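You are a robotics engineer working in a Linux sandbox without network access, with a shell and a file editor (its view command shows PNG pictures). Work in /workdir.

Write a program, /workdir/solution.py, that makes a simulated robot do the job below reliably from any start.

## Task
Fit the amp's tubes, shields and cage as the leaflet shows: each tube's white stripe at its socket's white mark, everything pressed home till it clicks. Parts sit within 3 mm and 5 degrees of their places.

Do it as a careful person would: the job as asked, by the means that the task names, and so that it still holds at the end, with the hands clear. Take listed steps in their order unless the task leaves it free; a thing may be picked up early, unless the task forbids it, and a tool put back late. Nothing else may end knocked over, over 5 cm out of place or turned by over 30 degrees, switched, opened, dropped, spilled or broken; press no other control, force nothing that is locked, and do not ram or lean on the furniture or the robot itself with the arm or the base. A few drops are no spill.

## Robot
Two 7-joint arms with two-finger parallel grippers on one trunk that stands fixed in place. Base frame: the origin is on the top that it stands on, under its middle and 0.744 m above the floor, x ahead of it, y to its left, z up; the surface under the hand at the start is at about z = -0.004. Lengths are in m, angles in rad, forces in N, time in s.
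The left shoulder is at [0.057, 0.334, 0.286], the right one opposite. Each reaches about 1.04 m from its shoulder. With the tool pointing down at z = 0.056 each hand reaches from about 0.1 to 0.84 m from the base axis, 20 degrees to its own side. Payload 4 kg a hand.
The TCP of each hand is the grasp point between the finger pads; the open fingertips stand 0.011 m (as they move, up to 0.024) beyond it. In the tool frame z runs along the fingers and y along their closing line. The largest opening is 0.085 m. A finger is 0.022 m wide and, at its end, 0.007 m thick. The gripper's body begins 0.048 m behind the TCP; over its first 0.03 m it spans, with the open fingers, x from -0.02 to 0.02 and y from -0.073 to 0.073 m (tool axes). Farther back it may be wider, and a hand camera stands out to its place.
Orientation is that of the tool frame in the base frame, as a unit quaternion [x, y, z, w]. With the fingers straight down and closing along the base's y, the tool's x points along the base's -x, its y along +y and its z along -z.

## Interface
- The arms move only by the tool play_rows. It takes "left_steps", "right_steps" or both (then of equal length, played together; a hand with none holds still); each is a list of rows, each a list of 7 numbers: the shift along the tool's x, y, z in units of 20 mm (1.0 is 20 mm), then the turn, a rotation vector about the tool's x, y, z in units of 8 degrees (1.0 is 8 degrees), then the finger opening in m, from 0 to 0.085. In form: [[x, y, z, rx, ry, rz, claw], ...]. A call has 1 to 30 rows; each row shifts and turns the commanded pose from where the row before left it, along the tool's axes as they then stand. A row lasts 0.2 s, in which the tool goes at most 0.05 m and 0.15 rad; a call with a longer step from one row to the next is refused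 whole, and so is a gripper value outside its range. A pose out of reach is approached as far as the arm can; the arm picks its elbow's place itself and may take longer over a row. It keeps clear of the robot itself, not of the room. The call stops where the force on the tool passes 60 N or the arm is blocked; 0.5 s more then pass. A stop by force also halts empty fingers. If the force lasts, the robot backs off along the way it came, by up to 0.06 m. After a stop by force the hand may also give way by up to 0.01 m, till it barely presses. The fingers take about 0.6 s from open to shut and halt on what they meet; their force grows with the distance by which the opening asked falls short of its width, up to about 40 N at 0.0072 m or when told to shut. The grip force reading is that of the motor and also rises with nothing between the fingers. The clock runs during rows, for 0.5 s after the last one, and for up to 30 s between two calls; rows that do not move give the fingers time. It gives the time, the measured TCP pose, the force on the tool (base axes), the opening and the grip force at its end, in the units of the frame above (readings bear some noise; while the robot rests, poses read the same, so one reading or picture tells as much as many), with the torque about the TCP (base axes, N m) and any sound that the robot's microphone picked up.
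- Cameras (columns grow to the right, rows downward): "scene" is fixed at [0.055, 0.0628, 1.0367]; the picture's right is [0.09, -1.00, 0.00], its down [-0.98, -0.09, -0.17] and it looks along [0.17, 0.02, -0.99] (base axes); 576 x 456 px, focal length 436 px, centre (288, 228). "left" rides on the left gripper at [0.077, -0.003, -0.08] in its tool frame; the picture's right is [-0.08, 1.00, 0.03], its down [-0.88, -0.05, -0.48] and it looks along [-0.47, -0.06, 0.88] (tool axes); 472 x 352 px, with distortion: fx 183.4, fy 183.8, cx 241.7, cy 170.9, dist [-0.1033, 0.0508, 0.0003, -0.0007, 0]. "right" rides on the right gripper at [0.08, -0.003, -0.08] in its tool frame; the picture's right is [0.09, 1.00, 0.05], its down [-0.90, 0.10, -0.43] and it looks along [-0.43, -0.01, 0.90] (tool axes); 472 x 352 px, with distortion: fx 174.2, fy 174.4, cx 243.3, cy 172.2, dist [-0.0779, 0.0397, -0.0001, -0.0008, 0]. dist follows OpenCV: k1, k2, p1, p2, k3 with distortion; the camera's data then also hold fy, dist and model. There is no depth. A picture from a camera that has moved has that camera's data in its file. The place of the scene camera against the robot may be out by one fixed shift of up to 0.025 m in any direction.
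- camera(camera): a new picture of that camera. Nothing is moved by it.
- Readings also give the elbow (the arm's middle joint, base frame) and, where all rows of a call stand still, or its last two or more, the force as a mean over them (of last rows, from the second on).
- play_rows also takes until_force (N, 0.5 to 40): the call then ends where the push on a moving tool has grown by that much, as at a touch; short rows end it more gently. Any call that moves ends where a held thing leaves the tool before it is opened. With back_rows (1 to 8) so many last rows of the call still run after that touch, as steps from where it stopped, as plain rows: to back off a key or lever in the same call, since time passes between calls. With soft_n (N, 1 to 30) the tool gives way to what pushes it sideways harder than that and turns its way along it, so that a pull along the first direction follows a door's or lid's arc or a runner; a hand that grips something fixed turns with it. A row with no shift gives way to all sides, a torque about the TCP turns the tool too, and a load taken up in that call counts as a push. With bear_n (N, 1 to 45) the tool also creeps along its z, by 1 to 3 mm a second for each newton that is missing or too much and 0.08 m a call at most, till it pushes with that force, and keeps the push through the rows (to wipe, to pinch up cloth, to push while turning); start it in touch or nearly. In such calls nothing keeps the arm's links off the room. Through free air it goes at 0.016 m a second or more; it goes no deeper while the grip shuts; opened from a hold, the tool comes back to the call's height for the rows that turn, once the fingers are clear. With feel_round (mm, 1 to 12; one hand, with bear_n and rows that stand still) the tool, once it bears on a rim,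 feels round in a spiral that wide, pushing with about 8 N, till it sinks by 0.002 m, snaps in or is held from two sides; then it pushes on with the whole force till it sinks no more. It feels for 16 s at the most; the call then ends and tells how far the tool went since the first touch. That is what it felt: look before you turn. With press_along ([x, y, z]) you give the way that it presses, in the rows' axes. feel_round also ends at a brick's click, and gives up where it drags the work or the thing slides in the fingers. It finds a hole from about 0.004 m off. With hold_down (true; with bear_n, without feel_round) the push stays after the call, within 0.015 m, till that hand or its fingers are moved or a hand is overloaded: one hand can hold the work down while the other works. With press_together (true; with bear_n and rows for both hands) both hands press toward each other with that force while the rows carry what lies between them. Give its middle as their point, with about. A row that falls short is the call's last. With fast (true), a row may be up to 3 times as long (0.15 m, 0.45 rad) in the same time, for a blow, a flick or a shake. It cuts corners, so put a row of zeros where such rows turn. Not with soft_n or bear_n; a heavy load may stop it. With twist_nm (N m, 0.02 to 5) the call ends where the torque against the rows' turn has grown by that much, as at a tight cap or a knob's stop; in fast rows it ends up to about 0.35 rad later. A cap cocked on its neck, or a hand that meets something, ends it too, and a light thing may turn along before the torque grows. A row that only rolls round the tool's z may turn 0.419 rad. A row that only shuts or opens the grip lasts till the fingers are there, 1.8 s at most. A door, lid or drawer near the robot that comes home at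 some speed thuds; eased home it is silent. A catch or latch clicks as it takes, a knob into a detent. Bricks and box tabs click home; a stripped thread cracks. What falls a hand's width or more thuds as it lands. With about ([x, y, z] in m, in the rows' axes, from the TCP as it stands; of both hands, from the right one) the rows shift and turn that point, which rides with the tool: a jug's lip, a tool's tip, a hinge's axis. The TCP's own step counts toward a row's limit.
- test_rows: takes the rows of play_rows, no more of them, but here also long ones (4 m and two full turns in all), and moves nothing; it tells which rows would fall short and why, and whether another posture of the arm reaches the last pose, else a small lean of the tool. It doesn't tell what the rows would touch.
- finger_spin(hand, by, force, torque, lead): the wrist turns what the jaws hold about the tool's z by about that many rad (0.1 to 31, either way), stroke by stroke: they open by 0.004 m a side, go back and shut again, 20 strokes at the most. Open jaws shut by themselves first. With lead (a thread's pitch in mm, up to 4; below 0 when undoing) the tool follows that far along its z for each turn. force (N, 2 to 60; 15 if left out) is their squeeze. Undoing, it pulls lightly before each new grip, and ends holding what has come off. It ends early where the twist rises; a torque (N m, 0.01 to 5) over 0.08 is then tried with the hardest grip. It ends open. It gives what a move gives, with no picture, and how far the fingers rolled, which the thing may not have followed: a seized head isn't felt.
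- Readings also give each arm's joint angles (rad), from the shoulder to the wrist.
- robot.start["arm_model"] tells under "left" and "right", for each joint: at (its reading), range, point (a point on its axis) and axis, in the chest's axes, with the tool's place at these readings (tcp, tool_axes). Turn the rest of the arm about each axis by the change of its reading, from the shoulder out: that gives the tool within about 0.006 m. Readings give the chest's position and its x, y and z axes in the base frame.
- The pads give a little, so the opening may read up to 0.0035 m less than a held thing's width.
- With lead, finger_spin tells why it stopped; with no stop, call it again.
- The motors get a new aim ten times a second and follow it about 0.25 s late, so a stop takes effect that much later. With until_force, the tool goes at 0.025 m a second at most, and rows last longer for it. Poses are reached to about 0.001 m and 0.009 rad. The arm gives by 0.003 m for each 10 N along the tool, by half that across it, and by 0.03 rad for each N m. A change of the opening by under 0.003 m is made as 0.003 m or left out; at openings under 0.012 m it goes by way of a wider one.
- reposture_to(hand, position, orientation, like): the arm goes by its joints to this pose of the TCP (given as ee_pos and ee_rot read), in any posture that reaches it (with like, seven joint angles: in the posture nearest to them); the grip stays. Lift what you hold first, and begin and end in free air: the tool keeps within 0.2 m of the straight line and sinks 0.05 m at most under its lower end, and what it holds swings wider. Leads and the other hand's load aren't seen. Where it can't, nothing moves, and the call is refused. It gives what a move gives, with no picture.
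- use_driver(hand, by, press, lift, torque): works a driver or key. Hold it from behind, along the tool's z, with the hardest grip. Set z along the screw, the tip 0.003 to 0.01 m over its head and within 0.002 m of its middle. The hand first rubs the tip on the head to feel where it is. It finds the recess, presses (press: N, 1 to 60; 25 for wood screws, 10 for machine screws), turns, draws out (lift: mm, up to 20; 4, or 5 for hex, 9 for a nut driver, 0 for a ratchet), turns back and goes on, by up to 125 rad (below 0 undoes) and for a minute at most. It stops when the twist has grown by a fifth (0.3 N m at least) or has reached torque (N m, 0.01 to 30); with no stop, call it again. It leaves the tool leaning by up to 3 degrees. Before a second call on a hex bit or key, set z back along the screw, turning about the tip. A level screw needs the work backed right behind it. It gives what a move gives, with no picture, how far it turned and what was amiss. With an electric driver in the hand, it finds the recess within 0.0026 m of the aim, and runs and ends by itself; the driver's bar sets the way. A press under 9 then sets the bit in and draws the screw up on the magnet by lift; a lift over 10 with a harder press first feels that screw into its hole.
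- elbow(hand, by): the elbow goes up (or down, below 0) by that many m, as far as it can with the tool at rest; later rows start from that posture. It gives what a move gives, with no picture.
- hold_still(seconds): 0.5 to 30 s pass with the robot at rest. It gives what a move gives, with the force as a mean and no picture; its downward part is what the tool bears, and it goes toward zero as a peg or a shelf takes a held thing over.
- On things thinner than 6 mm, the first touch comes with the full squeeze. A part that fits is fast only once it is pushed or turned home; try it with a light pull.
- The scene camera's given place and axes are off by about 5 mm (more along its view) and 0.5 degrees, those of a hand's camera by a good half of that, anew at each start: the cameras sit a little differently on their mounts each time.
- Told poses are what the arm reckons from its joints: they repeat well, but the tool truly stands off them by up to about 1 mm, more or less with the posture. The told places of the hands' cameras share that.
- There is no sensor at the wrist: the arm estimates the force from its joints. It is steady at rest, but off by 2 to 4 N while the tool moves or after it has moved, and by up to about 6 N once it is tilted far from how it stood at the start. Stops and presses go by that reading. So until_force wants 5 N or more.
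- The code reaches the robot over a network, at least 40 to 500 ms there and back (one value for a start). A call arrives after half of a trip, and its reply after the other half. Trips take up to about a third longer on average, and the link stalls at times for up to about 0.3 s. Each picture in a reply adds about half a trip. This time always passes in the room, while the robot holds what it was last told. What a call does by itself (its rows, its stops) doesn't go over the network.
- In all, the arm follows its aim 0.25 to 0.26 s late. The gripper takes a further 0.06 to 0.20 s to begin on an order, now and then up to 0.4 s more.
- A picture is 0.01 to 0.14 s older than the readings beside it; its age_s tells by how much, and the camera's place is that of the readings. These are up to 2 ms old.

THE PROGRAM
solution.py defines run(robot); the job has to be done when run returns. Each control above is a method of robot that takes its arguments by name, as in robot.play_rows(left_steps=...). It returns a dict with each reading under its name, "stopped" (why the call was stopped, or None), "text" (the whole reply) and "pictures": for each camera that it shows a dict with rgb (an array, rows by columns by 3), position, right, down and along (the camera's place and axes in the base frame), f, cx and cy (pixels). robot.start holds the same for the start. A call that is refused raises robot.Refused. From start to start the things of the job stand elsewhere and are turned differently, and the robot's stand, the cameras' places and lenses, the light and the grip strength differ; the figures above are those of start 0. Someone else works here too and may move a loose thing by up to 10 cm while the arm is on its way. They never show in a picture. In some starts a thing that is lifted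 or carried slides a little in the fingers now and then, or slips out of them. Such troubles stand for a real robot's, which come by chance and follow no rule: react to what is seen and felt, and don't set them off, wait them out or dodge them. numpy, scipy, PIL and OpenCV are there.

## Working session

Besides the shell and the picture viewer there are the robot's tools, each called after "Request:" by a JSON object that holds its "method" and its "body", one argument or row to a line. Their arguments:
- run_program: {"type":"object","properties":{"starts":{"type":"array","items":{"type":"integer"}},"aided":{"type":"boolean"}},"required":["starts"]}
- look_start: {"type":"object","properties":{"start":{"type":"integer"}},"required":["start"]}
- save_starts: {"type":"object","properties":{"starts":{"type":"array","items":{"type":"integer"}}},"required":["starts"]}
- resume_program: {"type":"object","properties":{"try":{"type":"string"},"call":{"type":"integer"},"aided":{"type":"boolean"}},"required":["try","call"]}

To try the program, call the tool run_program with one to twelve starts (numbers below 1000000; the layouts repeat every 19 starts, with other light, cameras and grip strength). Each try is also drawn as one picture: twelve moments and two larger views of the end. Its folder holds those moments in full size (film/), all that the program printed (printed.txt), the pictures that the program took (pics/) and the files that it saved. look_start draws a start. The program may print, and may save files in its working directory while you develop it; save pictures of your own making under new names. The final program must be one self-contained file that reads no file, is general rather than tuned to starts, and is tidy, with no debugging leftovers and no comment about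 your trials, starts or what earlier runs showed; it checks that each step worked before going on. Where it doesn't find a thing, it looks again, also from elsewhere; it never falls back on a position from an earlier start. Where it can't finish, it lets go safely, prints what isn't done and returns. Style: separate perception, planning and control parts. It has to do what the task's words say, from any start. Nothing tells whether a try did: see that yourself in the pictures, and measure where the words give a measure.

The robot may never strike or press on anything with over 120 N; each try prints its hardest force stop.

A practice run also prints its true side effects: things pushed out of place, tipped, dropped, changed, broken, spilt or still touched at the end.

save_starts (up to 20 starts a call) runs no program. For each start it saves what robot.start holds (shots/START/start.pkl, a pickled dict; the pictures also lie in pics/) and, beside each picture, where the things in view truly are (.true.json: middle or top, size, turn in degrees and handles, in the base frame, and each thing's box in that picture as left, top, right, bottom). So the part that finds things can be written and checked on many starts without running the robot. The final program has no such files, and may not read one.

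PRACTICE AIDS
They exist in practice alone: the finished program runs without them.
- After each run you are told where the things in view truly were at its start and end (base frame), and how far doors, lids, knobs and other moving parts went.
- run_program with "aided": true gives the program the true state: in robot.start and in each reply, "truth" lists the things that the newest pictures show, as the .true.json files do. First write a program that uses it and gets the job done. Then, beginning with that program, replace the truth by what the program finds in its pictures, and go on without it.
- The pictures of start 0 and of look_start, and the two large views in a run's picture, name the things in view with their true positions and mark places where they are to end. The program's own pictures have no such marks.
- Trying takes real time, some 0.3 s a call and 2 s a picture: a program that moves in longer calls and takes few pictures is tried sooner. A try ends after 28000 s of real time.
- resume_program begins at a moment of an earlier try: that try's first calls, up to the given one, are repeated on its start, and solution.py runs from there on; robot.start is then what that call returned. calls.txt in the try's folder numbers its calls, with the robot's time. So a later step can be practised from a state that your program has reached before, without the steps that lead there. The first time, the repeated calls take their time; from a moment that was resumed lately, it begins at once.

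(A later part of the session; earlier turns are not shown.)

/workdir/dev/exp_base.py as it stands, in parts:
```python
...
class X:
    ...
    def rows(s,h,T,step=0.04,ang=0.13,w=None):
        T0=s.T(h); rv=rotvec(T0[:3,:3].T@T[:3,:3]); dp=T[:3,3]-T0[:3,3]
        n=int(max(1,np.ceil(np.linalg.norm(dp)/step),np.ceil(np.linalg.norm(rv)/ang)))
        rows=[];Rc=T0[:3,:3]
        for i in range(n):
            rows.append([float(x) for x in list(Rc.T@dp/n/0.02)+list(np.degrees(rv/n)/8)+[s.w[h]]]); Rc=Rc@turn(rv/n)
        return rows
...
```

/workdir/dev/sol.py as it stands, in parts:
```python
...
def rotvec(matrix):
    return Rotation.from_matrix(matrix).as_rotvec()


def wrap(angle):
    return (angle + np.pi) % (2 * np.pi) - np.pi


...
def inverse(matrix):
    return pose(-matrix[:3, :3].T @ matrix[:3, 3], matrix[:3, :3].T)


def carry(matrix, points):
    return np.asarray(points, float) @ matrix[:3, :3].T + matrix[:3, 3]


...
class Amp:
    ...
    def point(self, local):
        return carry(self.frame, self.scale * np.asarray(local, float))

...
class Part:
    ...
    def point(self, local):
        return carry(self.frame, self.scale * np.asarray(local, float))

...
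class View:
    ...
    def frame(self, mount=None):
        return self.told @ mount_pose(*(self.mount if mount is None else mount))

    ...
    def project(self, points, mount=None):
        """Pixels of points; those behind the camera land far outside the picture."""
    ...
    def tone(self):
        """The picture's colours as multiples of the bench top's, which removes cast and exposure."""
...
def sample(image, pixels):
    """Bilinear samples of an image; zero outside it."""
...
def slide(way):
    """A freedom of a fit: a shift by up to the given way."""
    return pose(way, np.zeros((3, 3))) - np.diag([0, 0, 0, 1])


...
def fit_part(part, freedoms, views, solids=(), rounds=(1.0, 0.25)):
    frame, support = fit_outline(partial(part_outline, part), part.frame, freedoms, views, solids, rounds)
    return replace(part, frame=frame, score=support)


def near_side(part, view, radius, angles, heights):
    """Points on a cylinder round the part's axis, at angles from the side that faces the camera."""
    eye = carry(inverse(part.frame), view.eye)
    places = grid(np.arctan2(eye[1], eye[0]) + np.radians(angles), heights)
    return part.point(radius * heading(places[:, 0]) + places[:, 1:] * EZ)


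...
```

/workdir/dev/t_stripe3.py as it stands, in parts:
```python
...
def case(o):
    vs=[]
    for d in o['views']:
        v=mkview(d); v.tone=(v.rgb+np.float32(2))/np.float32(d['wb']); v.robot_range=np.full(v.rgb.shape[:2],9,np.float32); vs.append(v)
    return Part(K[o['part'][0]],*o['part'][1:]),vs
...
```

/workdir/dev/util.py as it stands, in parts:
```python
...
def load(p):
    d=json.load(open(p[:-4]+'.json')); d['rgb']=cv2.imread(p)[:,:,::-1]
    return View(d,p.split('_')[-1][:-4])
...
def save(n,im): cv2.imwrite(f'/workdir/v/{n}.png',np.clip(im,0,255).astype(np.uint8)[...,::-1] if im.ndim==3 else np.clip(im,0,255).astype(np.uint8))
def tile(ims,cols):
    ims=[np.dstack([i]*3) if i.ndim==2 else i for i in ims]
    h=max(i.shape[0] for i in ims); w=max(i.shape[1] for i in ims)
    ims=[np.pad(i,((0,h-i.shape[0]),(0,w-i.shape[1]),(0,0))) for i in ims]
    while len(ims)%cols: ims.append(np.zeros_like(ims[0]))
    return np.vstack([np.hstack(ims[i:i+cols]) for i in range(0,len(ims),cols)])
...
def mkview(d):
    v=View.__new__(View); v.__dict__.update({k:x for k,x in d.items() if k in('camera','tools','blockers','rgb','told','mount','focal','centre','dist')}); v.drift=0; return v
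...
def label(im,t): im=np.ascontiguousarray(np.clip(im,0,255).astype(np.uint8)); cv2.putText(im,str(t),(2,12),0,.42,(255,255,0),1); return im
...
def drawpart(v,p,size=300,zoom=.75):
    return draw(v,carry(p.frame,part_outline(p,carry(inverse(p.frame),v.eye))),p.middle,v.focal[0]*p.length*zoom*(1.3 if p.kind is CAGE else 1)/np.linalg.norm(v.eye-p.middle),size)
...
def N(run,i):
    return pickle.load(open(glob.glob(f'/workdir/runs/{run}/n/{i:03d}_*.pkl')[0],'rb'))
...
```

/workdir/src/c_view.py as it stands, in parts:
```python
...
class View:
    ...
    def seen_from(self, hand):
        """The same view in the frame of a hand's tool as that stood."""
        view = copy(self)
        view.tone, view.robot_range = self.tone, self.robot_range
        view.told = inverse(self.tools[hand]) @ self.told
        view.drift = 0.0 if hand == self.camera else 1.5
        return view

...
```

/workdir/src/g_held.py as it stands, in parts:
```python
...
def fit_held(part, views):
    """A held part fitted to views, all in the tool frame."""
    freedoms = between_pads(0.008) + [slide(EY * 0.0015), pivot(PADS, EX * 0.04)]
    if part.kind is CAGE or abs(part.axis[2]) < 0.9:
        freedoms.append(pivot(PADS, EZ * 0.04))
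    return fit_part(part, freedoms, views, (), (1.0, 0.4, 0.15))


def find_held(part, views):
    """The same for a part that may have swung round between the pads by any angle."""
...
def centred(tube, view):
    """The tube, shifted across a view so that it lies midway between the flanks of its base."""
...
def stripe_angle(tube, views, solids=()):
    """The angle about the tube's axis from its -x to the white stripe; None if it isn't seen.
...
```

View /workdir/v/a.png

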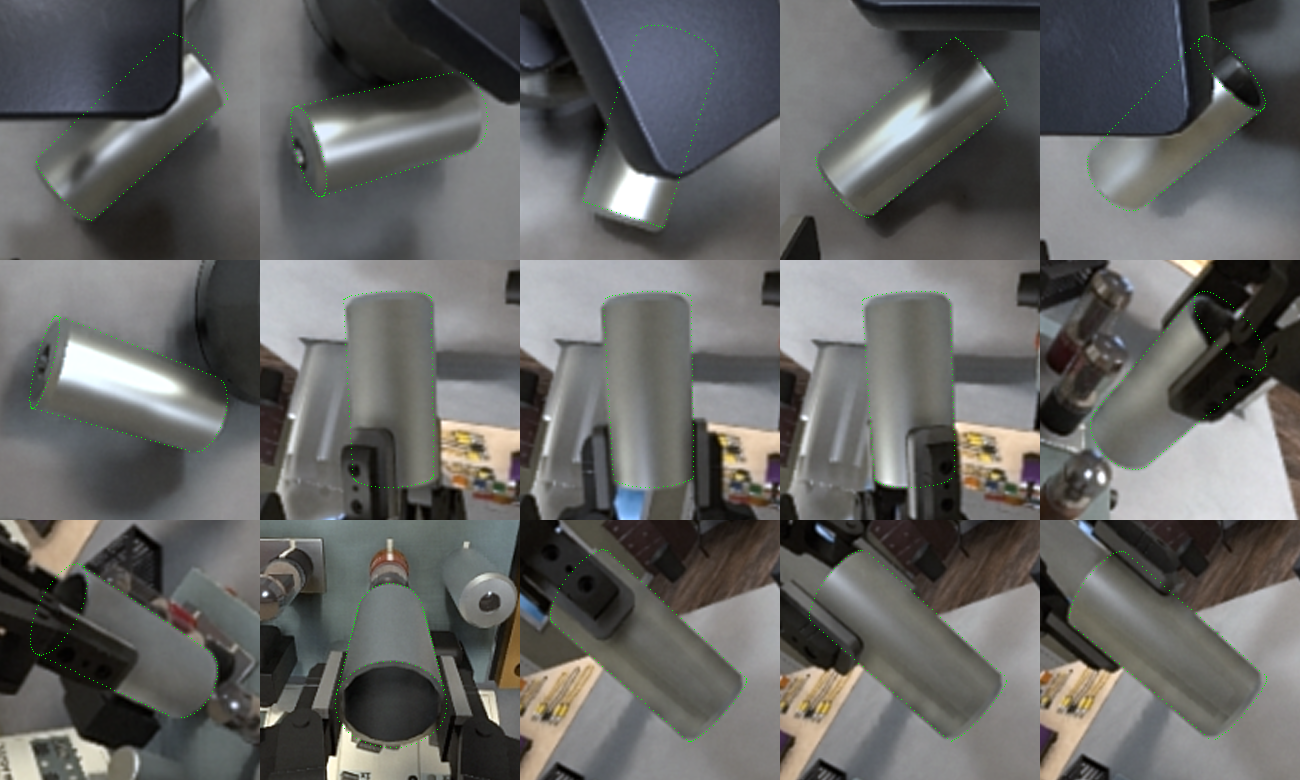

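```bash
cd /workdir; sed -n 1,150p src/c_view.py; cat > /tmp/a.py <<'E'
exec(open('/workdir/dev/util.py').read())
k=N('030_start65',106); l=N('030_start65',110)
vs=[v.seen_from(k['hand']) for v in k['views']]
a=k['found']; b=l['found']
ims=[drawpart(v,a,260) for v in vs]
for v in vs:
    centred(a,v); fa=DEBUG['flanks']; centred(b,v); fb=DEBUG['flanks']
    print(np.array(fa)*1e3,np.array(fb)*1e3, fit_part(a,[slide(EZ*1e-5)],[copy(v)]).score, fit_part(b,[slide(EZ*1e-5)],[copy(v)]).score)
print(np.degrees(stripe_angle(a,vs)),np.degrees(DEBUG['stripes'][0]),DEBUG['stripes'][1])
print(np.degrees(stripe_angle(b,vs)),np.degrees(DEBUG['stripes'][0]),DEBUG['stripes'][1])
print(np.degrees(stripe_angle(l['part'],vs)))
save('a',tile(ims,5))
E
python3 /tmp/a.py; grep 'verify rect' runs/030_start65/log.txt
```

```text
# ======================================================================================
# Perception: pictures
# ======================================================================================

@lru_cache(64)
def mount_pose(*values):
    return pose(values[:3], turn(values[3:]))


class View:
    """A picture with its camera. `mount` corrects the told place of the camera.

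    `drift` is how many pixels the whole picture may be off against the frame that it is used in.
    """

    def __init__(self, data, camera, mount=None):
        self.camera, self.tools, self.blockers = camera, {}, np.empty((0, 4))
        self.drift = 0.0
        self.rgb = np.asarray(data["rgb"])[..., :3].astype(np.uint8)
        axes = np.column_stack([data["right"], data["down"], data["along"]])
        self.told = pose(data["position"], Rotation.from_matrix(axes).as_matrix())
        self.mount = np.zeros(6) if mount is None else mount
        self.focal = np.array([data["f"], data.get("fy", data["f"])], float)
        self.centre = np.array([data["cx"], data["cy"]], float)
        self.dist = np.array(data.get("dist", np.zeros(5)), float)

    def frame(self, mount=None):
        return self.told @ mount_pose(*(self.mount if mount is None else mount))

    @property
    def eye(self):
        return self.frame()[:3, 3]

    def project(self, points, mount=None):
        """Pixels of points; those behind the camera land far outside the picture."""
        local = carry(inverse(self.frame(mount)), points)
        depth = np.maximum(local[..., 2], 1e-4)
        x, y = (np.clip(local[..., i] / depth, -4, 4) for i in (0, 1))
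        k1, k2, p1, p2, k3 = self.dist
        r2 = np.minimum(x * x + y * y, 5.0)
        gain = 1 + r2 * (k1 + r2 * (k2 + r2 * k3))
        bent = np.stack([x * gain + 2 * p1 * x * y + p2 * (r2 + 2 * x * x),
                         y * gain + 2 * p2 * x * y + p1 * (r2 + 2 * y * y)], -1)
        return np.where(local[..., 2:] > 0.01, bent * self.focal + self.centre, -1e3)

    def rays(self, pixels):
        matrix = np.array([[self.focal[0], 0, self.centre[0]],
                           [0, self.focal[1], self.centre[1]], [0, 0, 1]])
        flat = cv2.undistortPointsIter(np.asarray(pixels, float).reshape(-1, 1, 2), matrix, self.dist,
                                       None, None, (cv2.TERM_CRITERIA_COUNT, 30, 0))[:, 0]
        return unit(np.column_stack([flat, np.ones(len(flat))])) @ self.frame()[:3, :3].T

    def inside(self, pixels, border=2):
        return ((pixels > border) & (pixels < np.array(self.rgb.shape[1::-1]) - 1 - border)).all(-1)

    @cached_property
    def robot_range(self):
        """For each pixel the distance to the robot's own arms and hands, or 9 m."""
        rows, columns = self.rgb.shape[:2]
        pixels = grid(np.arange(0.5, rows, 2), np.arange(0.5, columns, 2))[:, ::-1]
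        rays = self.rays(pixels).astype(np.float32)
        nearest = np.full(len(rays), 9, np.float32)
        for ball in self.blockers:
            offset, radius = ball[:3] - self.eye, ball[3] + 0.002
            distance = np.linalg.norm(offset)
            if distance > radius + 0.002:
                hit = rays @ np.float32(offset) > np.sqrt(distance ** 2 - radius ** 2)
                nearest[hit] = np.minimum(nearest[hit], distance - radius)
        nearest = cv2.morphologyEx(nearest.reshape(-1, (columns + 1) // 2), cv2.MORPH_OPEN, disc(4))
        return cv2.resize(nearest, (columns, rows), interpolation=cv2.INTER_NEAREST)

    def sees(self, points, solids=()):
        """Which points lie in the picture, hidden neither by the robot nor by the solids."""
        pixels = self.project(points)
        seen = self.inside(pixels) & (sample(self.robot_range, pixels) > np.linalg.norm(points - self.eye, axis=-1))
        if len(solids) and seen.any():
            low, high = points[seen].min(0), points[seen].max(0)
            shares = np.linspace(0, 1, 12)
            path = self.eye + shares[:, None] * ((low + high) / 2 - self.eye)
            cone = shares * np.linalg.norm(high - low) / 2 + np.linalg.norm(path[1] - path[0]) / 2
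            for solid in solids:
                if (solid.distance(path) < cone).any():
                    seen[seen] = ~solid.hides(self.eye, points[seen])
        return seen

    @cached_property
    def tone(self):
        """The picture's colours as multiples of the bench top's, which removes cast and exposure."""
        bench = grid(np.arange(0, 0.56, 0.01), np.arange(-0.48, 0.5, 0.01), [0.0])
        pixels = self.project(bench[self.sees(bench)])
        colours = sample(self.rgb, pixels) if len(pixels) > 100 else self.rgb.reshape(-1, 3)
        colours = colours.astype(np.float32) + 2
        level = colours.mean(1, keepdims=True)
        return (self.rgb.astype(np.float32) + 2) / (np.median(colours / level, axis=0) * np.median(level))

    def seen_from(self, hand):
        """The same view in the frame of a hand's tool as that stood."""
        view = copy(self)
        view.tone, view.robot_range = self.tone, self.robot_range
        view.told = inverse(self.tools[hand]) @ self.told
        view.drift = 0.0 if hand == self.camera else 1.5
        return view

    def colours(self, points, solids=()):
        """The colours at those of the points that are seen."""
        return sample(self.tone, self.project(points[self.sees(points, solids)]))

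    def plan_view(self, sheet, solids=()):
        """The colours at the points of a sheet, and which of them are seen."""
        return sample(self.tone, self.project(sheet)), self.sees(sheet, solids)


def sheet_at(frame, reach, step):
    """A square of points in the frame's xy plane; the first index runs along x."""
    reach = np.broadcast_to(reach, 2)
    x, y = (np.arange(-round(r / step), round(r / step) + 1) * step for r in reach)
    return carry(frame, grid(x, y, [0.0])).reshape(len(x), len(y), 3)


def disc(radius):
    return cv2.getStructuringElement(cv2.MORPH_ELLIPSE, (2 * radius + 1,) * 2)


def blur(image, sigma):
    return cv2.GaussianBlur(np.float32(image), (0, 0), sigma)


def correlate(image, kernel):
    return cv2.filter2D(np.float32(image), -1, np.float32(kernel), borderType=cv2.BORDER_CONSTANT)


def peaks(image, spacing, floor):
    """Indices of the local maxima above the floor, the highest first."""
    found = np.argwhere((image == ndimage.maximum_filter(image, 2 * spacing + 1)) & (image > floor))
    return found[np.argsort(-image[tuple(found.T)])]


def summit(before, middle, after):
    """Offset of the top of a parabola through three neighbouring values."""
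    return np.clip(0.5 * (after - before) / np.maximum(2 * middle - before - after, 1e-9), -1, 1)


def sample(image, pixels):
    """Bilinear samples of an image; zero outside it."""
    shape = pixels.shape[:-1]
    flat = pixels.reshape(-1, 2).astype(np.float32)
    count = len(flat)
    flat = np.vstack([flat, np.zeros((-count % 512 or 512, 2), np.float32)]).reshape(-1, 512, 2)
    values = cv2.remap(image, flat, None, cv2.INTER_LINEAR)
    return values.reshape((-1,) + image.shape[2:])[:count].reshape(shape + image.shape[2:])
[-0.1521 -0.2206] [ 1.8013 -2.4051] 0.4935645629272235 0.23542589933304459
[-0.0645 -0.3578] [ 1.976  -2.4533] 0.49535826052835813 0.3325042328146039
[-0.033  -1.1602] [-0.5701 -2.1556] 0.46973124477520317 0.2314315084739067
[-0.2302 -0.4264] [0.9743 0.4031] 0.5700795063183264 0.4353993587908985
[-0.0254 -0.2611] [1.8644 1.9888] 0.49251270608281084 0.4671392667857259
[1.2996 0.1355] [0.4362 2.4135] 0.5333331867320613 0.2443154611702038
[ 0.3642 -0.1498] [0.8334 1.8739] 0.5065759689756981 0.34700073323047115
[-0.1388 -0.1999] [-0.3906  0.0347] 0.5510363018771746 0.29959513001604937
[1.5451 1.3148] [-0.0105 -0.2951] 0.3789886966404975 0.44806336321495965
141.26864876439416 [137.816 142.453] [0.8315 0.9938]
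0.6270268772272366 [-3.8831  2.2578] [0.8362 0.9907]
-0.004354060267575365
116 c471 t1029 cpu51 r957 verify rectifier score=0.2945 shift=[ 0.0006 -0.0005  0.    ] stripe=-5.943 followed=(0.3672 0.000907) TRUTH [([0.319, -0.061, 0.102], -106.0, 0), ([0.361, 0.02, 0.058], -101.0, 0)]
119 c484 t1060 cpu51 r976 verify rectifier score=0.3824 shift=[-0.0006 -0.      0.    ] stripe=-4.718 followed=(0.3811 0.0009462) TRUTH [([0.319, -0.061, 0.102], -106.0, 0), ([0.361, 0.02, 0.058], -101.0, 0)]
```

View /workdir/v/a.png

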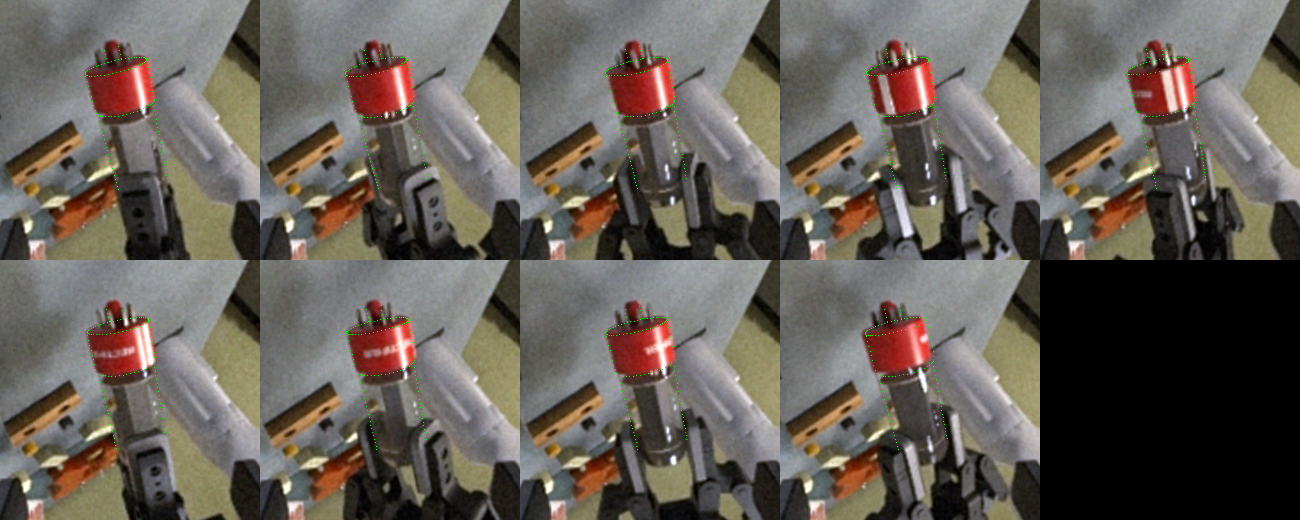

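```bash
cd /workdir; cat dev/t_stripe3.py; cat dev/t_yaw.py; ls dev; du -sh runs; df -h . | tail -1
```

```text
exec(open('/workdir/dev/util.py').read())
out=pickle.load(open('/tmp/stripes.pkl','rb'))
print([(o['run'],o['part'][0]) for o in out if o['old'] is None])
out=[o for o in out if o['old'] is not None]
K={k.name:k for k in TUBES}
def case(o):
    vs=[]
    for d in o['views']:
        v=mkview(d); v.tone=(v.rgb+np.float32(2))/np.float32(d['wb']); v.robot_range=np.full(v.rgb.shape[:2],9,np.float32); vs.append(v)
    return Part(K[o['part'][0]],*o['part'][1:]),vs
def report(est):
    e=np.degrees([wrap(o['true']-x) for o,x in zip(out,est)]); w=np.array([o['way'] for o in out]); r=np.array([o['run'][:3] for o in out])
    print('all %.2f %.2f'%(e.mean(),e.std()),np.sort(np.abs(e))[-5:].round(1),'runs',[(k,e[r==k].std().round(2).item(),(e*w)[r==k].mean().round(2).item()) for k in ('020','021','023')],
      'hands',[np.mean([x for x,o in zip(e,out) if o['hand']==h]).round(2).item() for h in HANDS],'kinds',[np.std([x for x,o in zip(e,out) if o['part'][0]==k.name]).round(2).item() for k in TUBES])
    return e
report([o['old'] for o in out])
print(np.std([np.diff(o['two'][0]) for o in out]))
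exec(open('/workdir/dev/util.py').read())
rows=[]
for run in sorted(sum([glob.glob('/workdir/runs/'+p) for p in sys.argv[1:]],[])):
    last={}
    for p in sorted(glob.glob(run+'/n/[0-9]*_*.pkl')):
        tag=p.split('_')[-1][:-4]
        if tag in('inspect','hover','hold'): last[tag]=p
        if tag=='verify' and 'hover' in last:
            d=pickle.load(open(p,'rb')); s=d['part']
            if not s.kind.is_tube or 'truth' not in d: continue
            ay=np.degrees(np.arctan2(s.frame[1,0],s.frame[0,0]))-90
            def ty(T):
                t=min([t for t in T if s.kind.name.split()[0] in t['name']],key=lambda t:np.linalg.norm((t['centre']-s.middle)[:2])); return t['yaw']-ay
            cy=[t['yaw'] for t in d['truth'] if 'chassis' in t['name']][0]
            h=pickle.load(open(last['hover'],'rb')); l=pickle.load(open(last['hold'],'rb'))
            r=(ty(h['truth']),ty(l['truth']),ty(d['truth']),d['stripe'] or 0,cy-ay); rows.append((run.split('/')[-1],last['inspect'],p,h['hand'],s.kind.name,r)); del last['hover']
            print(run.split('/')[-1],p.split('/')[-1][:3],h['hand'][0],s.kind.name[:3],np.round(r,1))
pickle.dump(rows,open('/workdir/dev/yaw.pkl','wb'))
a=np.array([r[-1] for r in rows]); print(a.mean(0),a.std(0),(a[:,2]-a[:,1]).std(),(a[:,3]-a[:,2]).std())
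__pycache__
bench_0.pkl
bench_1.pkl
bench_10.pkl
bench_11.pkl
bench_12.pkl
bench_13.pkl
bench_14.pkl
bench_15.pkl
bench_16.pkl
bench_17.pkl
bench_18.pkl
bench_2.pkl
bench_20.pkl
bench_22.pkl
bench_28.pkl
bench_3.pkl
bench_4.pkl
bench_5.pkl
bench_6.pkl
bench_7.pkl
bench_8.pkl
bench_9.pkl
cal.pkl
dir.pkl
dir2.pkl
e1.py
e2.py
e3.py
exp_base.py
extra_drop.py
extra_x.py
final.py
fit.txt
fits.pkl
harness.py
lg.sh
m1.py
m10.py
m11.py
m12.py
m13.py
m14.py
m15.py
m16.py
m17.py
m2.py
m3.py
m4.py
m5.py
m6.py
m7.py
m8.py
m9.py
mk.sh
mkbench.py
mont.py
names.py
plans.pkl
refs.pkl
rep.py
s1.py
s2.py
s3.py
s4.py
s5.py
sheet.py
sol.py
sur.pkl
surveys.py
t_arm.py
t_cal.py
t_dir.py
t_dir2.py
t_ex.py
t_ex2.py
t_fit.py
t_flip.py
t_follow.py
t_hover.py
t_job_old.py
t_leaf.py
t_load.py
t_load2.py
t_meet.py
t_offer.py
t_pick.py
t_rate.py
t_ref.py
t_show.py
t_sing.py
t_slide.py
t_spot.py
t_stand.py
t_stripe.py
t_stripe2.py
t_stripe3.py
t_sur.py
t_watch.py
t_yaw.py
util.py
yaw.pkl
19G	runs
/dev/vda        252G   22G   60G  27% /
```

```bash
cd /workdir; cat dev/t_stripe2.py; ls -la /tmp/stripes.pkl; ls runs | cut -d_ -f1 | uniq -c | tail -12 | tr '\n' ' '; for r in 024 025 026 027 028 029 030; do echo $r $(cat runs/${r}_*/log.txt | grep -c 'verify.*tube.*TRUTH') $(cat runs/${r}_*/log.txt | grep -c ' turned '); done
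```

```text
exec(open('/workdir/dev/util.py').read())
rows=pickle.load(open('/workdir/dev/yaw.pkl','rb'))
out=[]
for run,ins,ver,hand,name,r in rows:
    d=pickle.load(open(ins,'rb')); s=d['stripe']
    vs=d['views'][:-1]
    for v in vs:
        t=v.told; v.told=v.tools[hand]@t; v.tone; v.robot_range; v.told=t
    c0=vs[0].centre.copy()
    p=fit_held(d['part'],vs)
    s2=stripe_angle(p,vs)
    s=s+rotvec(p.frame[:3,:3].T@d['found'].frame[:3,:3])[2]
    way=np.sign(rotvec(vs[0].tools[hand][:3,:3].T@vs[1].tools[hand][:3,:3])[2])
    out.append(dict(run=run,hand=hand,part=p,views=[{**{k:x for k,x in v.__dict__.items() if k not in ('tone','robot_range')},'wb':(v.rgb[0,0]+2.)/v.tone[0,0]} for v in vs],true=s+np.radians(r[0]),old=s2,way=way,drift=vs[0].centre-c0,two=DEBUG['stripes']))
for o in out: o['part']=(o['part'].kind.name,o['part'].scale,o['part'].frame)
pickle.dump(out,open('/tmp/stripes.pkl','wb'))
e=np.degrees([wrap(o['true']-o['old']) for o in out]); w=np.array([o['way'] for o in out]); r=np.array([o['run'][:3] for o in out])
for k in ('020','021','023'): print(k,e[r==k].std(),(e*w)[r==k].mean())
print(np.std([np.diff(o['two'][0]) for o in out]))
for h in HANDS: print(h,np.mean([x for x,o in zip(e,out) if o['hand']==h]))
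for k in TUBES: print(k.name,np.mean([x for x,o in zip(e,out) if o['part'][0]==k.name]),np.std([x for x,o in zip(e,out) if o['part'][0]==k.name]))
-rw-r--r-- 1 agent agent 513168382 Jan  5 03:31 /tmp/stripes.pkl
      1 019       6 020      12 021       1 022      12 023       1 024      12 025       1 026       1 027       6 028       3 029      12 030 024 0 0
025 32 0
026 0 0
027 0 0
028 0 0
029 0 0
030 36 182cat: 'runs/024_*/log.txt': No such file or directory
cat: 'runs/024_*/log.txt': No such file or directory
```

```bash
cd /workdir; ls runs/025_start*/n | head -40 | tr '\n' ' '; cat > dev/t_stripe4.py <<'E'
exec(open('/workdir/dev/util.py').read())
def small(v,p):
    c=np.rint(v.project(p.point(EZ*0.022))).astype(int); x0,y0=np.maximum(c-60,0)
    return dict(camera=v.camera,told=v.told,mount=v.mount.copy(),focal=v.focal,centre=v.centre-[x0,y0],dist=v.dist,rgb=v.rgb[y0:y0+120,x0:x0+120].copy(),wb=(v.rgb[0,0]+2.)/v.tone[0,0],tools=v.tools)
res=[]
exec(open('/workdir/dev/t_stripe3.py').read().split('\n',1)[1].split('def report')[0])
for o in out:
    p,vs=case(o)
    res.append(dict(run=o['run'],hand=o['hand'],part=o['part'],views=[small(v,p) for v in vs],true=o['true'],old=o['old'],way=o['way']))
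del out
for run in sorted(glob.glob('/workdir/runs/025_*')+glob.glob('/workdir/runs/030_*')):
    last=None
    for f in sorted(glob.glob(run+'/n/[0-9]*_*.pkl')):
        tag=f.split('_')[-1][:-4]
        if tag in('inspect','turned'):
            d=pickle.load(open(f,'rb'))
            if d['part'].kind.is_tube and len(d['views'])>=9: last=(tag,d)
        if tag=='verify' and last:
            d=pickle.load(open(f,'rb')); s=d['part']
            if not s.kind.is_tube or 'truth' not in d: continue
            ay=np.degrees(np.arctan2(s.frame[1,0],s.frame[0,0]))-90
            t=min([t for t in d['truth'] if s.kind.name.split()[0] in t['name']],key=lambda t:np.linalg.norm((t['centre']-s.middle)[:2]))
            err=wrap(np.radians(t['yaw']-ay))
            tag,k=last; last=None; hand=k['hand']
            if tag=='turned':
                vs=[v.seen_from(hand) for v in k['views']]; p=find_held(k['part'],vs); st=old=stripe_angle(p,vs)
            else:
                vs=k['views'][:9]
                for v in vs:
                    t_=v.told; v.told=v.tools[hand]@t_; v.tone; v.robot_range; v.told=t_
                p=fit_held(k['part'],vs); old=stripe_angle(p,vs); st=k['stripe']+rotvec(p.frame[:3,:3].T@k['found'].frame[:3,:3])[2]
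            way=np.sign(rotvec(vs[0].tools[hand][:3,:3].T@vs[1].tools[hand][:3,:3])[2])
            print(run[-11:],s.kind.name,np.degrees([st,old,err]).round(1),d['stripe'])
            res.append(dict(run=run.split('/')[-1],hand=hand,part=(p.kind.name,p.scale,p.frame),views=[small(v,p) for v in vs],true=st+err,old=old,way=way,verify=d['stripe']))
pickle.dump(res,open('/workdir/dev/stripes.pkl','wb')); print(len(res))
E
python3 dev/t_stripe4.py | cut -c1-80 | tail -70
```

```text
runs/025_start42/n: 003_amp.pkl 005_survey.pkl 006_examine.pkl 007_grasp.pkl 008_confirm.pkl 011_offer.pkl 012_offer.pkl 024_inspect.pkl 025_hold.pkl 027_hold.pkl 031_survey.pkl 032_examine.pkl 033_grasp.pkl 034_confirm.pkl 046_inspect.pkl 047_hold.pkl 048_hold.pkl 049_hover.pkl 050_hold.pkl 051_lineup.pkl 056_verify.pkl 058_examine.pkl 059_grasp.pkl 062_shove.pkl 063_examine.pkl 064_grasp.pkl 065_confirm.pkl 068_offer.pkl 069_offer.pkl 081_inspect.pkl 082_hold.pkl 083_hold.pkl 095_inspect.pkl 096_hold.pkl 108_inspect.pkl 109_hold.pkl 121_inspect.pkl 122_hold.pkl 124_hold.pkl 025_start57 preamp tube [2. 2. 1.] 1.288628731144401
025_start57 preamp tube [111.3 111.3  -1. ] -0.4604743444825319
025_start57 power tube [0.5 0.4 1. ] 0.8391331410938541
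025_start57 rectifier [140.6 140.7  -1. ] -0.11618004260975662
025_start59 preamp tube [131.5 131.5   1.1] None
025_start59 preamp tube [ 4.1  4.1 -0.9] None
025_start59 power tube [97.3 97.5  0.1] -1.103473474283861
025_start59 rectifier [-84.  -84.    0.1] 0.890261610953376
025_start60 preamp tube [80.4 80.6  0.6] 0.8465461084490737
025_start62 preamp tube [-0.3 -0.4  0.5] 0.6749259584453478
025_start62 preamp tube [-1.  -1.  -2.5] -2.4710959693274632
025_start62 power tube [-52.6 -52.6   0.5] 1.7456291233506525
025_start62 rectifier [78.1 78.   0.5] 1.160874664111149
025_start63 preamp tube [117.5 117.5  -1.2] -0.6650529810919744
025_start65 preamp tube [-0.9 -0.9  0.3] 0.8340490669628522
025_start65 preamp tube [-0.2 -0.2 -0.7] 0.014169827232108292
025_start65 power tube [ 9.4  9.4 -0.7] 0.15013025221422363
025_start65 rectifier [-1.3 -1.4 -0.7] 0.654798324889372
025_start68 preamp tube [80.2 80.2  0.9] 1.0554429854262382
025_start68 preamp tube [ 1.3  1.3 -0.1] 0.6668306005252095
025_start68 power tube [-108.2 -108.1    0.9] 0.7518984882082647
030_start39 preamp tube [81.4 81.4 -0.3] -0.7696223118321311
030_start39 preamp tube [80.8 80.8 -0.3] -0.7477158956177617
030_start39 power tube [80.8 80.8 -0.3] -0.03225043044194291
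030_start39 rectifier [82.  82.  -0.3] 0.340984441050991
030_start42 preamp tube [-44.5 -44.5  -0.7] -0.7066959631357173
030_start42 preamp tube [82.  82.  -0.7] -0.544452601197851
030_start42 power tube [84.  84.  -2.7] -2.1525637966283657
030_start42 rectifier [116.  116.    1.3] 0.789454371128218
030_start44 preamp tube [80.6 80.6 -0.2] 0.455811229631117
030_start44 preamp tube [81.2 81.2 -0.2] -0.2779410324046167
030_start44 power tube [79.  79.   1.8] 3.0800655835042123
030_start44 rectifier [61.8 61.8  1.8] 1.6178662711102947
030_start55 preamp tube [80.9 80.9  0.4] 0.039280653426419246
030_start55 preamp tube [124.5 124.5   0.4] -0.1294275209013297
030_start55 power tube [80.1 80.1  0.4] 0.8849744676872101
030_start55 rectifier [115.8 115.8   1.4] 1.6746886697725167
030_start56 preamp tube [26.8 26.8  0.3] 0.1523719794962418
030_start56 preamp tube [117.4 117.4  -0.7] -0.11944789361085528
030_start56 power tube [-29.7 -29.7   2.3] 3.0952234127295135
030_start56 rectifier [98.2 98.2  0.3] 0.7043836427039613
030_start58 preamp tube [81.6 81.6 -0.2] 0.007231627606513726
030_start58 preamp tube [81.4 81.4 -0.2] -0.4643075768026105
030_start58 power tube [-115.8 -115.8   -2.2] -1.9536693239507665
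030_start58 rectifier [81.5 81.5 -0.2] 0.3720893808461538
030_start62 preamp tube [79.2 79.2  1.6] 1.317360902970174
030_start62 preamp tube [81.2 81.2 -0.4] -0.7953519304926687
030_start62 power tube [-47.4 -47.4  -0.4] 0.4049526719469587
030_start62 rectifier [93.4 93.4 -1.4] -1.1610025999168532
030_start64 preamp tube [80.6 80.6 -0.5] -0.3974548221597883
030_start64 preamp tube [80.5 80.5  0.5] -0.04746743835025687
030_start64 power tube [-94.4 -94.4  -0.5] -0.4920290968079166
030_start64 rectifier [81.3 81.3 -0.5] -0.8145821154654074
030_start65 preamp tube [79.2 79.2  1.4] 2.4905867440514418
030_start65 preamp tube [80.  80.   0.4] 1.1190699179955788
030_start65 power tube [77.1 77.1  0.4] 0.2873565781644932
030_start65 rectifier [141.3 141.3  -4.6] -5.942564905806685
030_start66 preamp tube [80.6 80.6  0.3] -0.5233316765319591
030_start66 preamp tube [80.8 80.8  0.3] 0.21963390642418243
030_start66 power tube [64.  64.   0.3] 1.2159130477323703
030_start66 rectifier [117.5 117.5  -0.7] -1.8555712153879715
030_start67 preamp tube [81.  81.   0.1] 0.859119274036812
030_start67 preamp tube [-62.6 -62.6   0.1] -0.19726596477168892
030_start67 power tube [-15.7 -15.7   0.1] 0.026953725050799387
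030_start67 rectifier [-45.2 -45.2  -0.9] -0.10337615102263326
030_start68 preamp tube [80.6 80.6 -0.1] 0.5835601493062051
030_start68 preamp tube [80.3 80.3  0.9] 0.8758262192063486
030_start68 power tube [80.3 80.3  0.9] 1.3922139971110006
030_start68 rectifier [86.6 86.6 -1.1] -1.9579492117676613
195
```

```bash
cd /workdir; cat > dev/t_stripe5.py <<'E'
exec(open('/workdir/dev/util.py').read())
out=pickle.load(open('/workdir/dev/stripes.pkl','rb'))
K={k.name:k for k in TUBES}
def case(o):
    vs=[]
    for d in o['views']:
        v=mkview(d); v.tone=(v.rgb+np.float32(2))/np.float32(d['wb']); v.robot_range=np.full(v.rgb.shape[:2],9,np.float32); vs.append(v)
    return Part(K[o['part'][0]],*o['part'][1:]),vs
def report(est,tag=''):
    bad=sum(x is None for x in est)
    e=np.degrees([wrap(o['true']-(o['true'] if x is None else x)) for o,x in zip(out,est)]); w=np.array([o['way'] for o in out]); r=np.array([o['run'][:3] for o in out])
    print(tag,'none',bad,'all %.2f %.2f'%(e.mean(),e.std()),np.sort(np.abs(e))[-6:].round(1),'runs',[(k.item(),e[r==k].std().round(2).item()) for k in np.unique(r)],
      'hands',[np.mean([x for x,o in zip(e,out) if o['hand']==h]).round(2).item() for h in HANDS],'kinds',[np.std([x for x,o in zip(e,out) if o['part'][0]==k.name]).round(2).item() for k in TUBES])
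    return e
E
cat > /tmp/a.py <<'E'
exec(open('/workdir/dev/t_stripe5.py').read())
e=report([stripe_angle(*case(o)) for o in out])
ims=[]
for i in list(np.argsort(-np.abs(e))[:9])+[3,50,170]:
    o=out[i]; p,vs=case(o); rows=[]
    for v in vs:
        q=centred(p,v); an=np.arange(-75,76,.5)
        pts=near_side(q,v,p.kind.radius+.001,an,np.arange(.0325,.012,-.0005))
        im=sample(v.tone,v.project(pts)).reshape(len(an),-1,3).transpose(1,0,2)*110
        eye=carry(inverse(q.frame),v.eye); t=np.degrees(wrap(o['true']+np.pi-np.arctan2(eye[1],eye[0])))
        if abs(t)<75: im[-8:,int(round((t+75)*2))]=(0,255,0)
        rows.append(im)
    ims.append(label(np.pad(np.vstack(rows),((16,4),(0,6),(0,0))),f"{o['run']} {e[i]:.1f}"))
save('a',tile(ims,4))
E
python3 /tmp/a.py
```

```text
Traceback (most recent call last):
  File "/tmp/a.py", line 2, in <module>
    e=report([stripe_angle(*case(o)) for o in out])
              ~~~~~~~~~~~~^^^^^^^^^^
  File "/workdir/src/g_held.py", line 87, in stripe_angle
    points = centred(tube, view).point(local)
             ~~~~~~~^^^^^^^^^^^^
  File "/workdir/src/g_held.py", line 66, in centred
    tone = sample(view.tone, view.project(tube.point(places @ [EZ, across]))).reshape(9, -1, 3)
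           ~~~~~~^^^^^^^^^^^^^^^^^^^^^^^^^^^^^^^^^^^^^^^^^^^^^^^^^^^^^^^^^^^^
  File "/workdir/src/c_view.py", line 149, in sample
    values = cv2.remap(image, flat, None, cv2.INTER_LINEAR)
cv2.error: OpenCV(4.12.0) /io/opencv/modules/imgproc/src/imgwarp.cpp:694: error: (-215:Assertion failed) !ssize.empty() in function 'remapBilinear'
```

View /workdir/v/a.png

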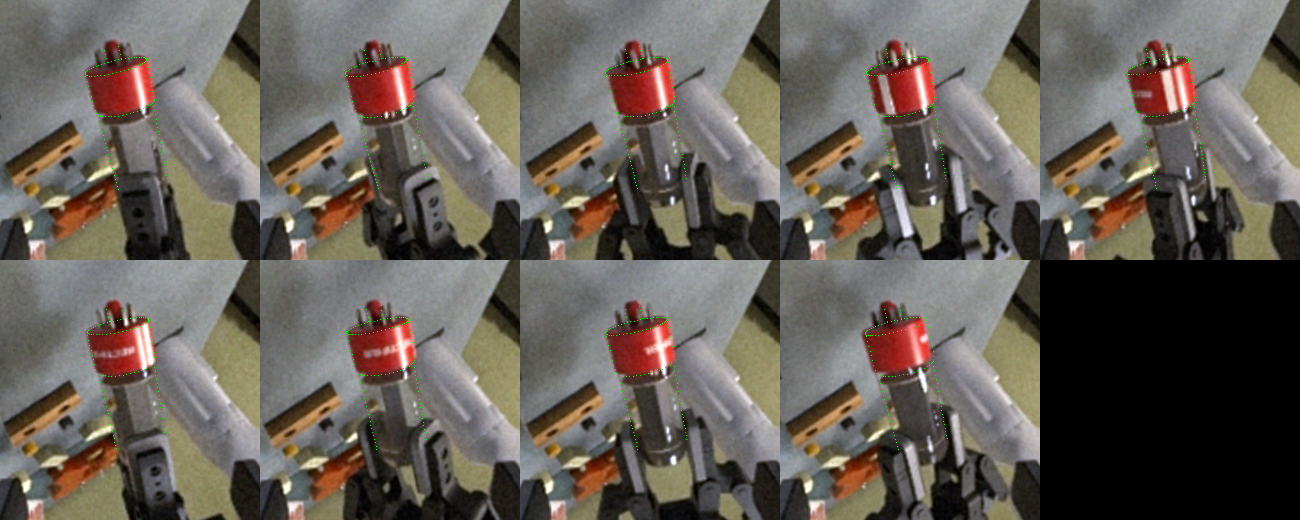

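```bash
cd /workdir; sed -i "s/    for d in o\['views'\]:/    for d in [d for d in o['views'] if d['rgb'].size]:/" dev/t_stripe5.py; python3 - <<'E'
import pickle
out=pickle.load(open('/workdir/dev/stripes.pkl','rb'))
print([(o['run'],[d['rgb'].size>0 for d in o['views']]) for o in out if not all(d['rgb'].size for d in o['views'])])
E
python3 /tmp/a.py
```

```text
[('020_start0', [True, True, True, True, True, True, True, True, True, False]), ('020_start0', [True, True, True, True, True, True, True, True, True, False]), ('020_start5', [True, True, True, True, True, True, True, True, True, False])]
 none 0 all -10.08 133.68 [179.9 180.  180.  180.  180.  180. ] runs [('020', 179.12), ('021', 179.3), ('023', 174.59), ('025', 1.13), ('030', 1.16)] hands [2.51, -17.46] kinds [133.44, 131.5, 132.04]
```

View /workdir/v/a.png

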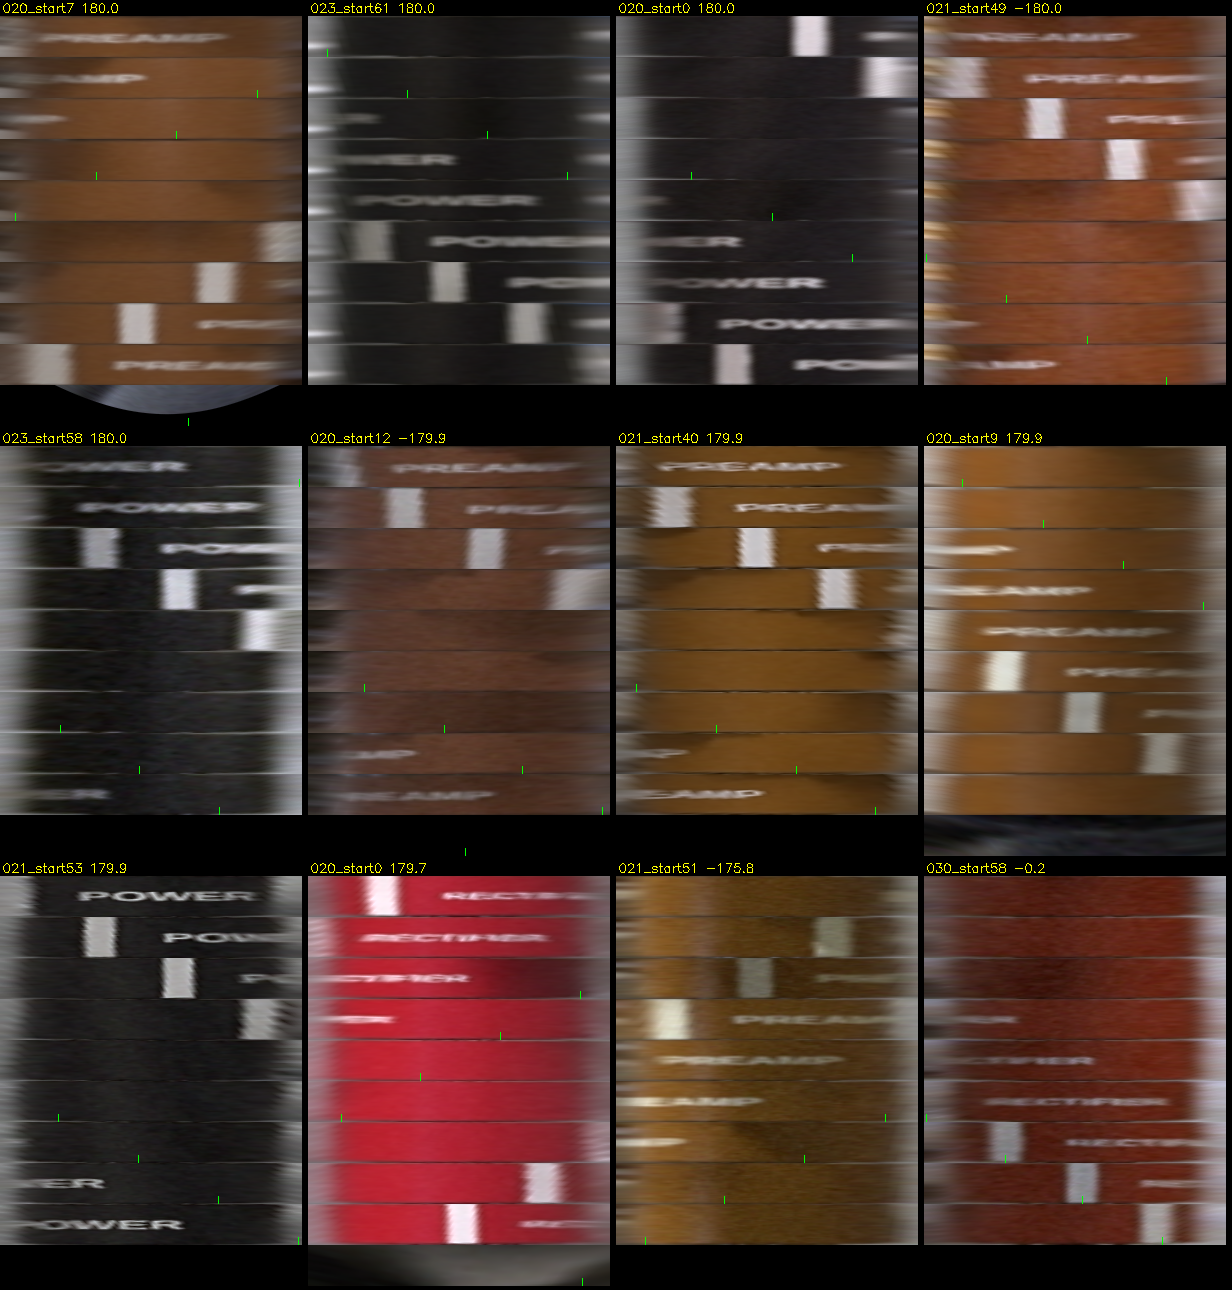

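```bash
cd /workdir; python3 - <<'E'
import pickle,numpy as np
out=pickle.load(open('/workdir/dev/stripes.pkl','rb'))
for o in out:
    o['views']=o['views'][:9]
    if o['run'][:3]<'025': o['true']+=np.pi
pickle.dump(out,open('/workdir/dev/stripes.pkl','wb'))
E
python3 /tmp/a.py
```

```text
 none 0 all 0.07 1.08 [2.7 2.8 3.2 4.2 4.6 5.4] runs [('020', 0.89), ('021', 1.0), ('023', 1.07), ('025', 1.13), ('030', 1.16)] hands [0.02, 0.1] kinds [0.92, 1.04, 1.34]
```

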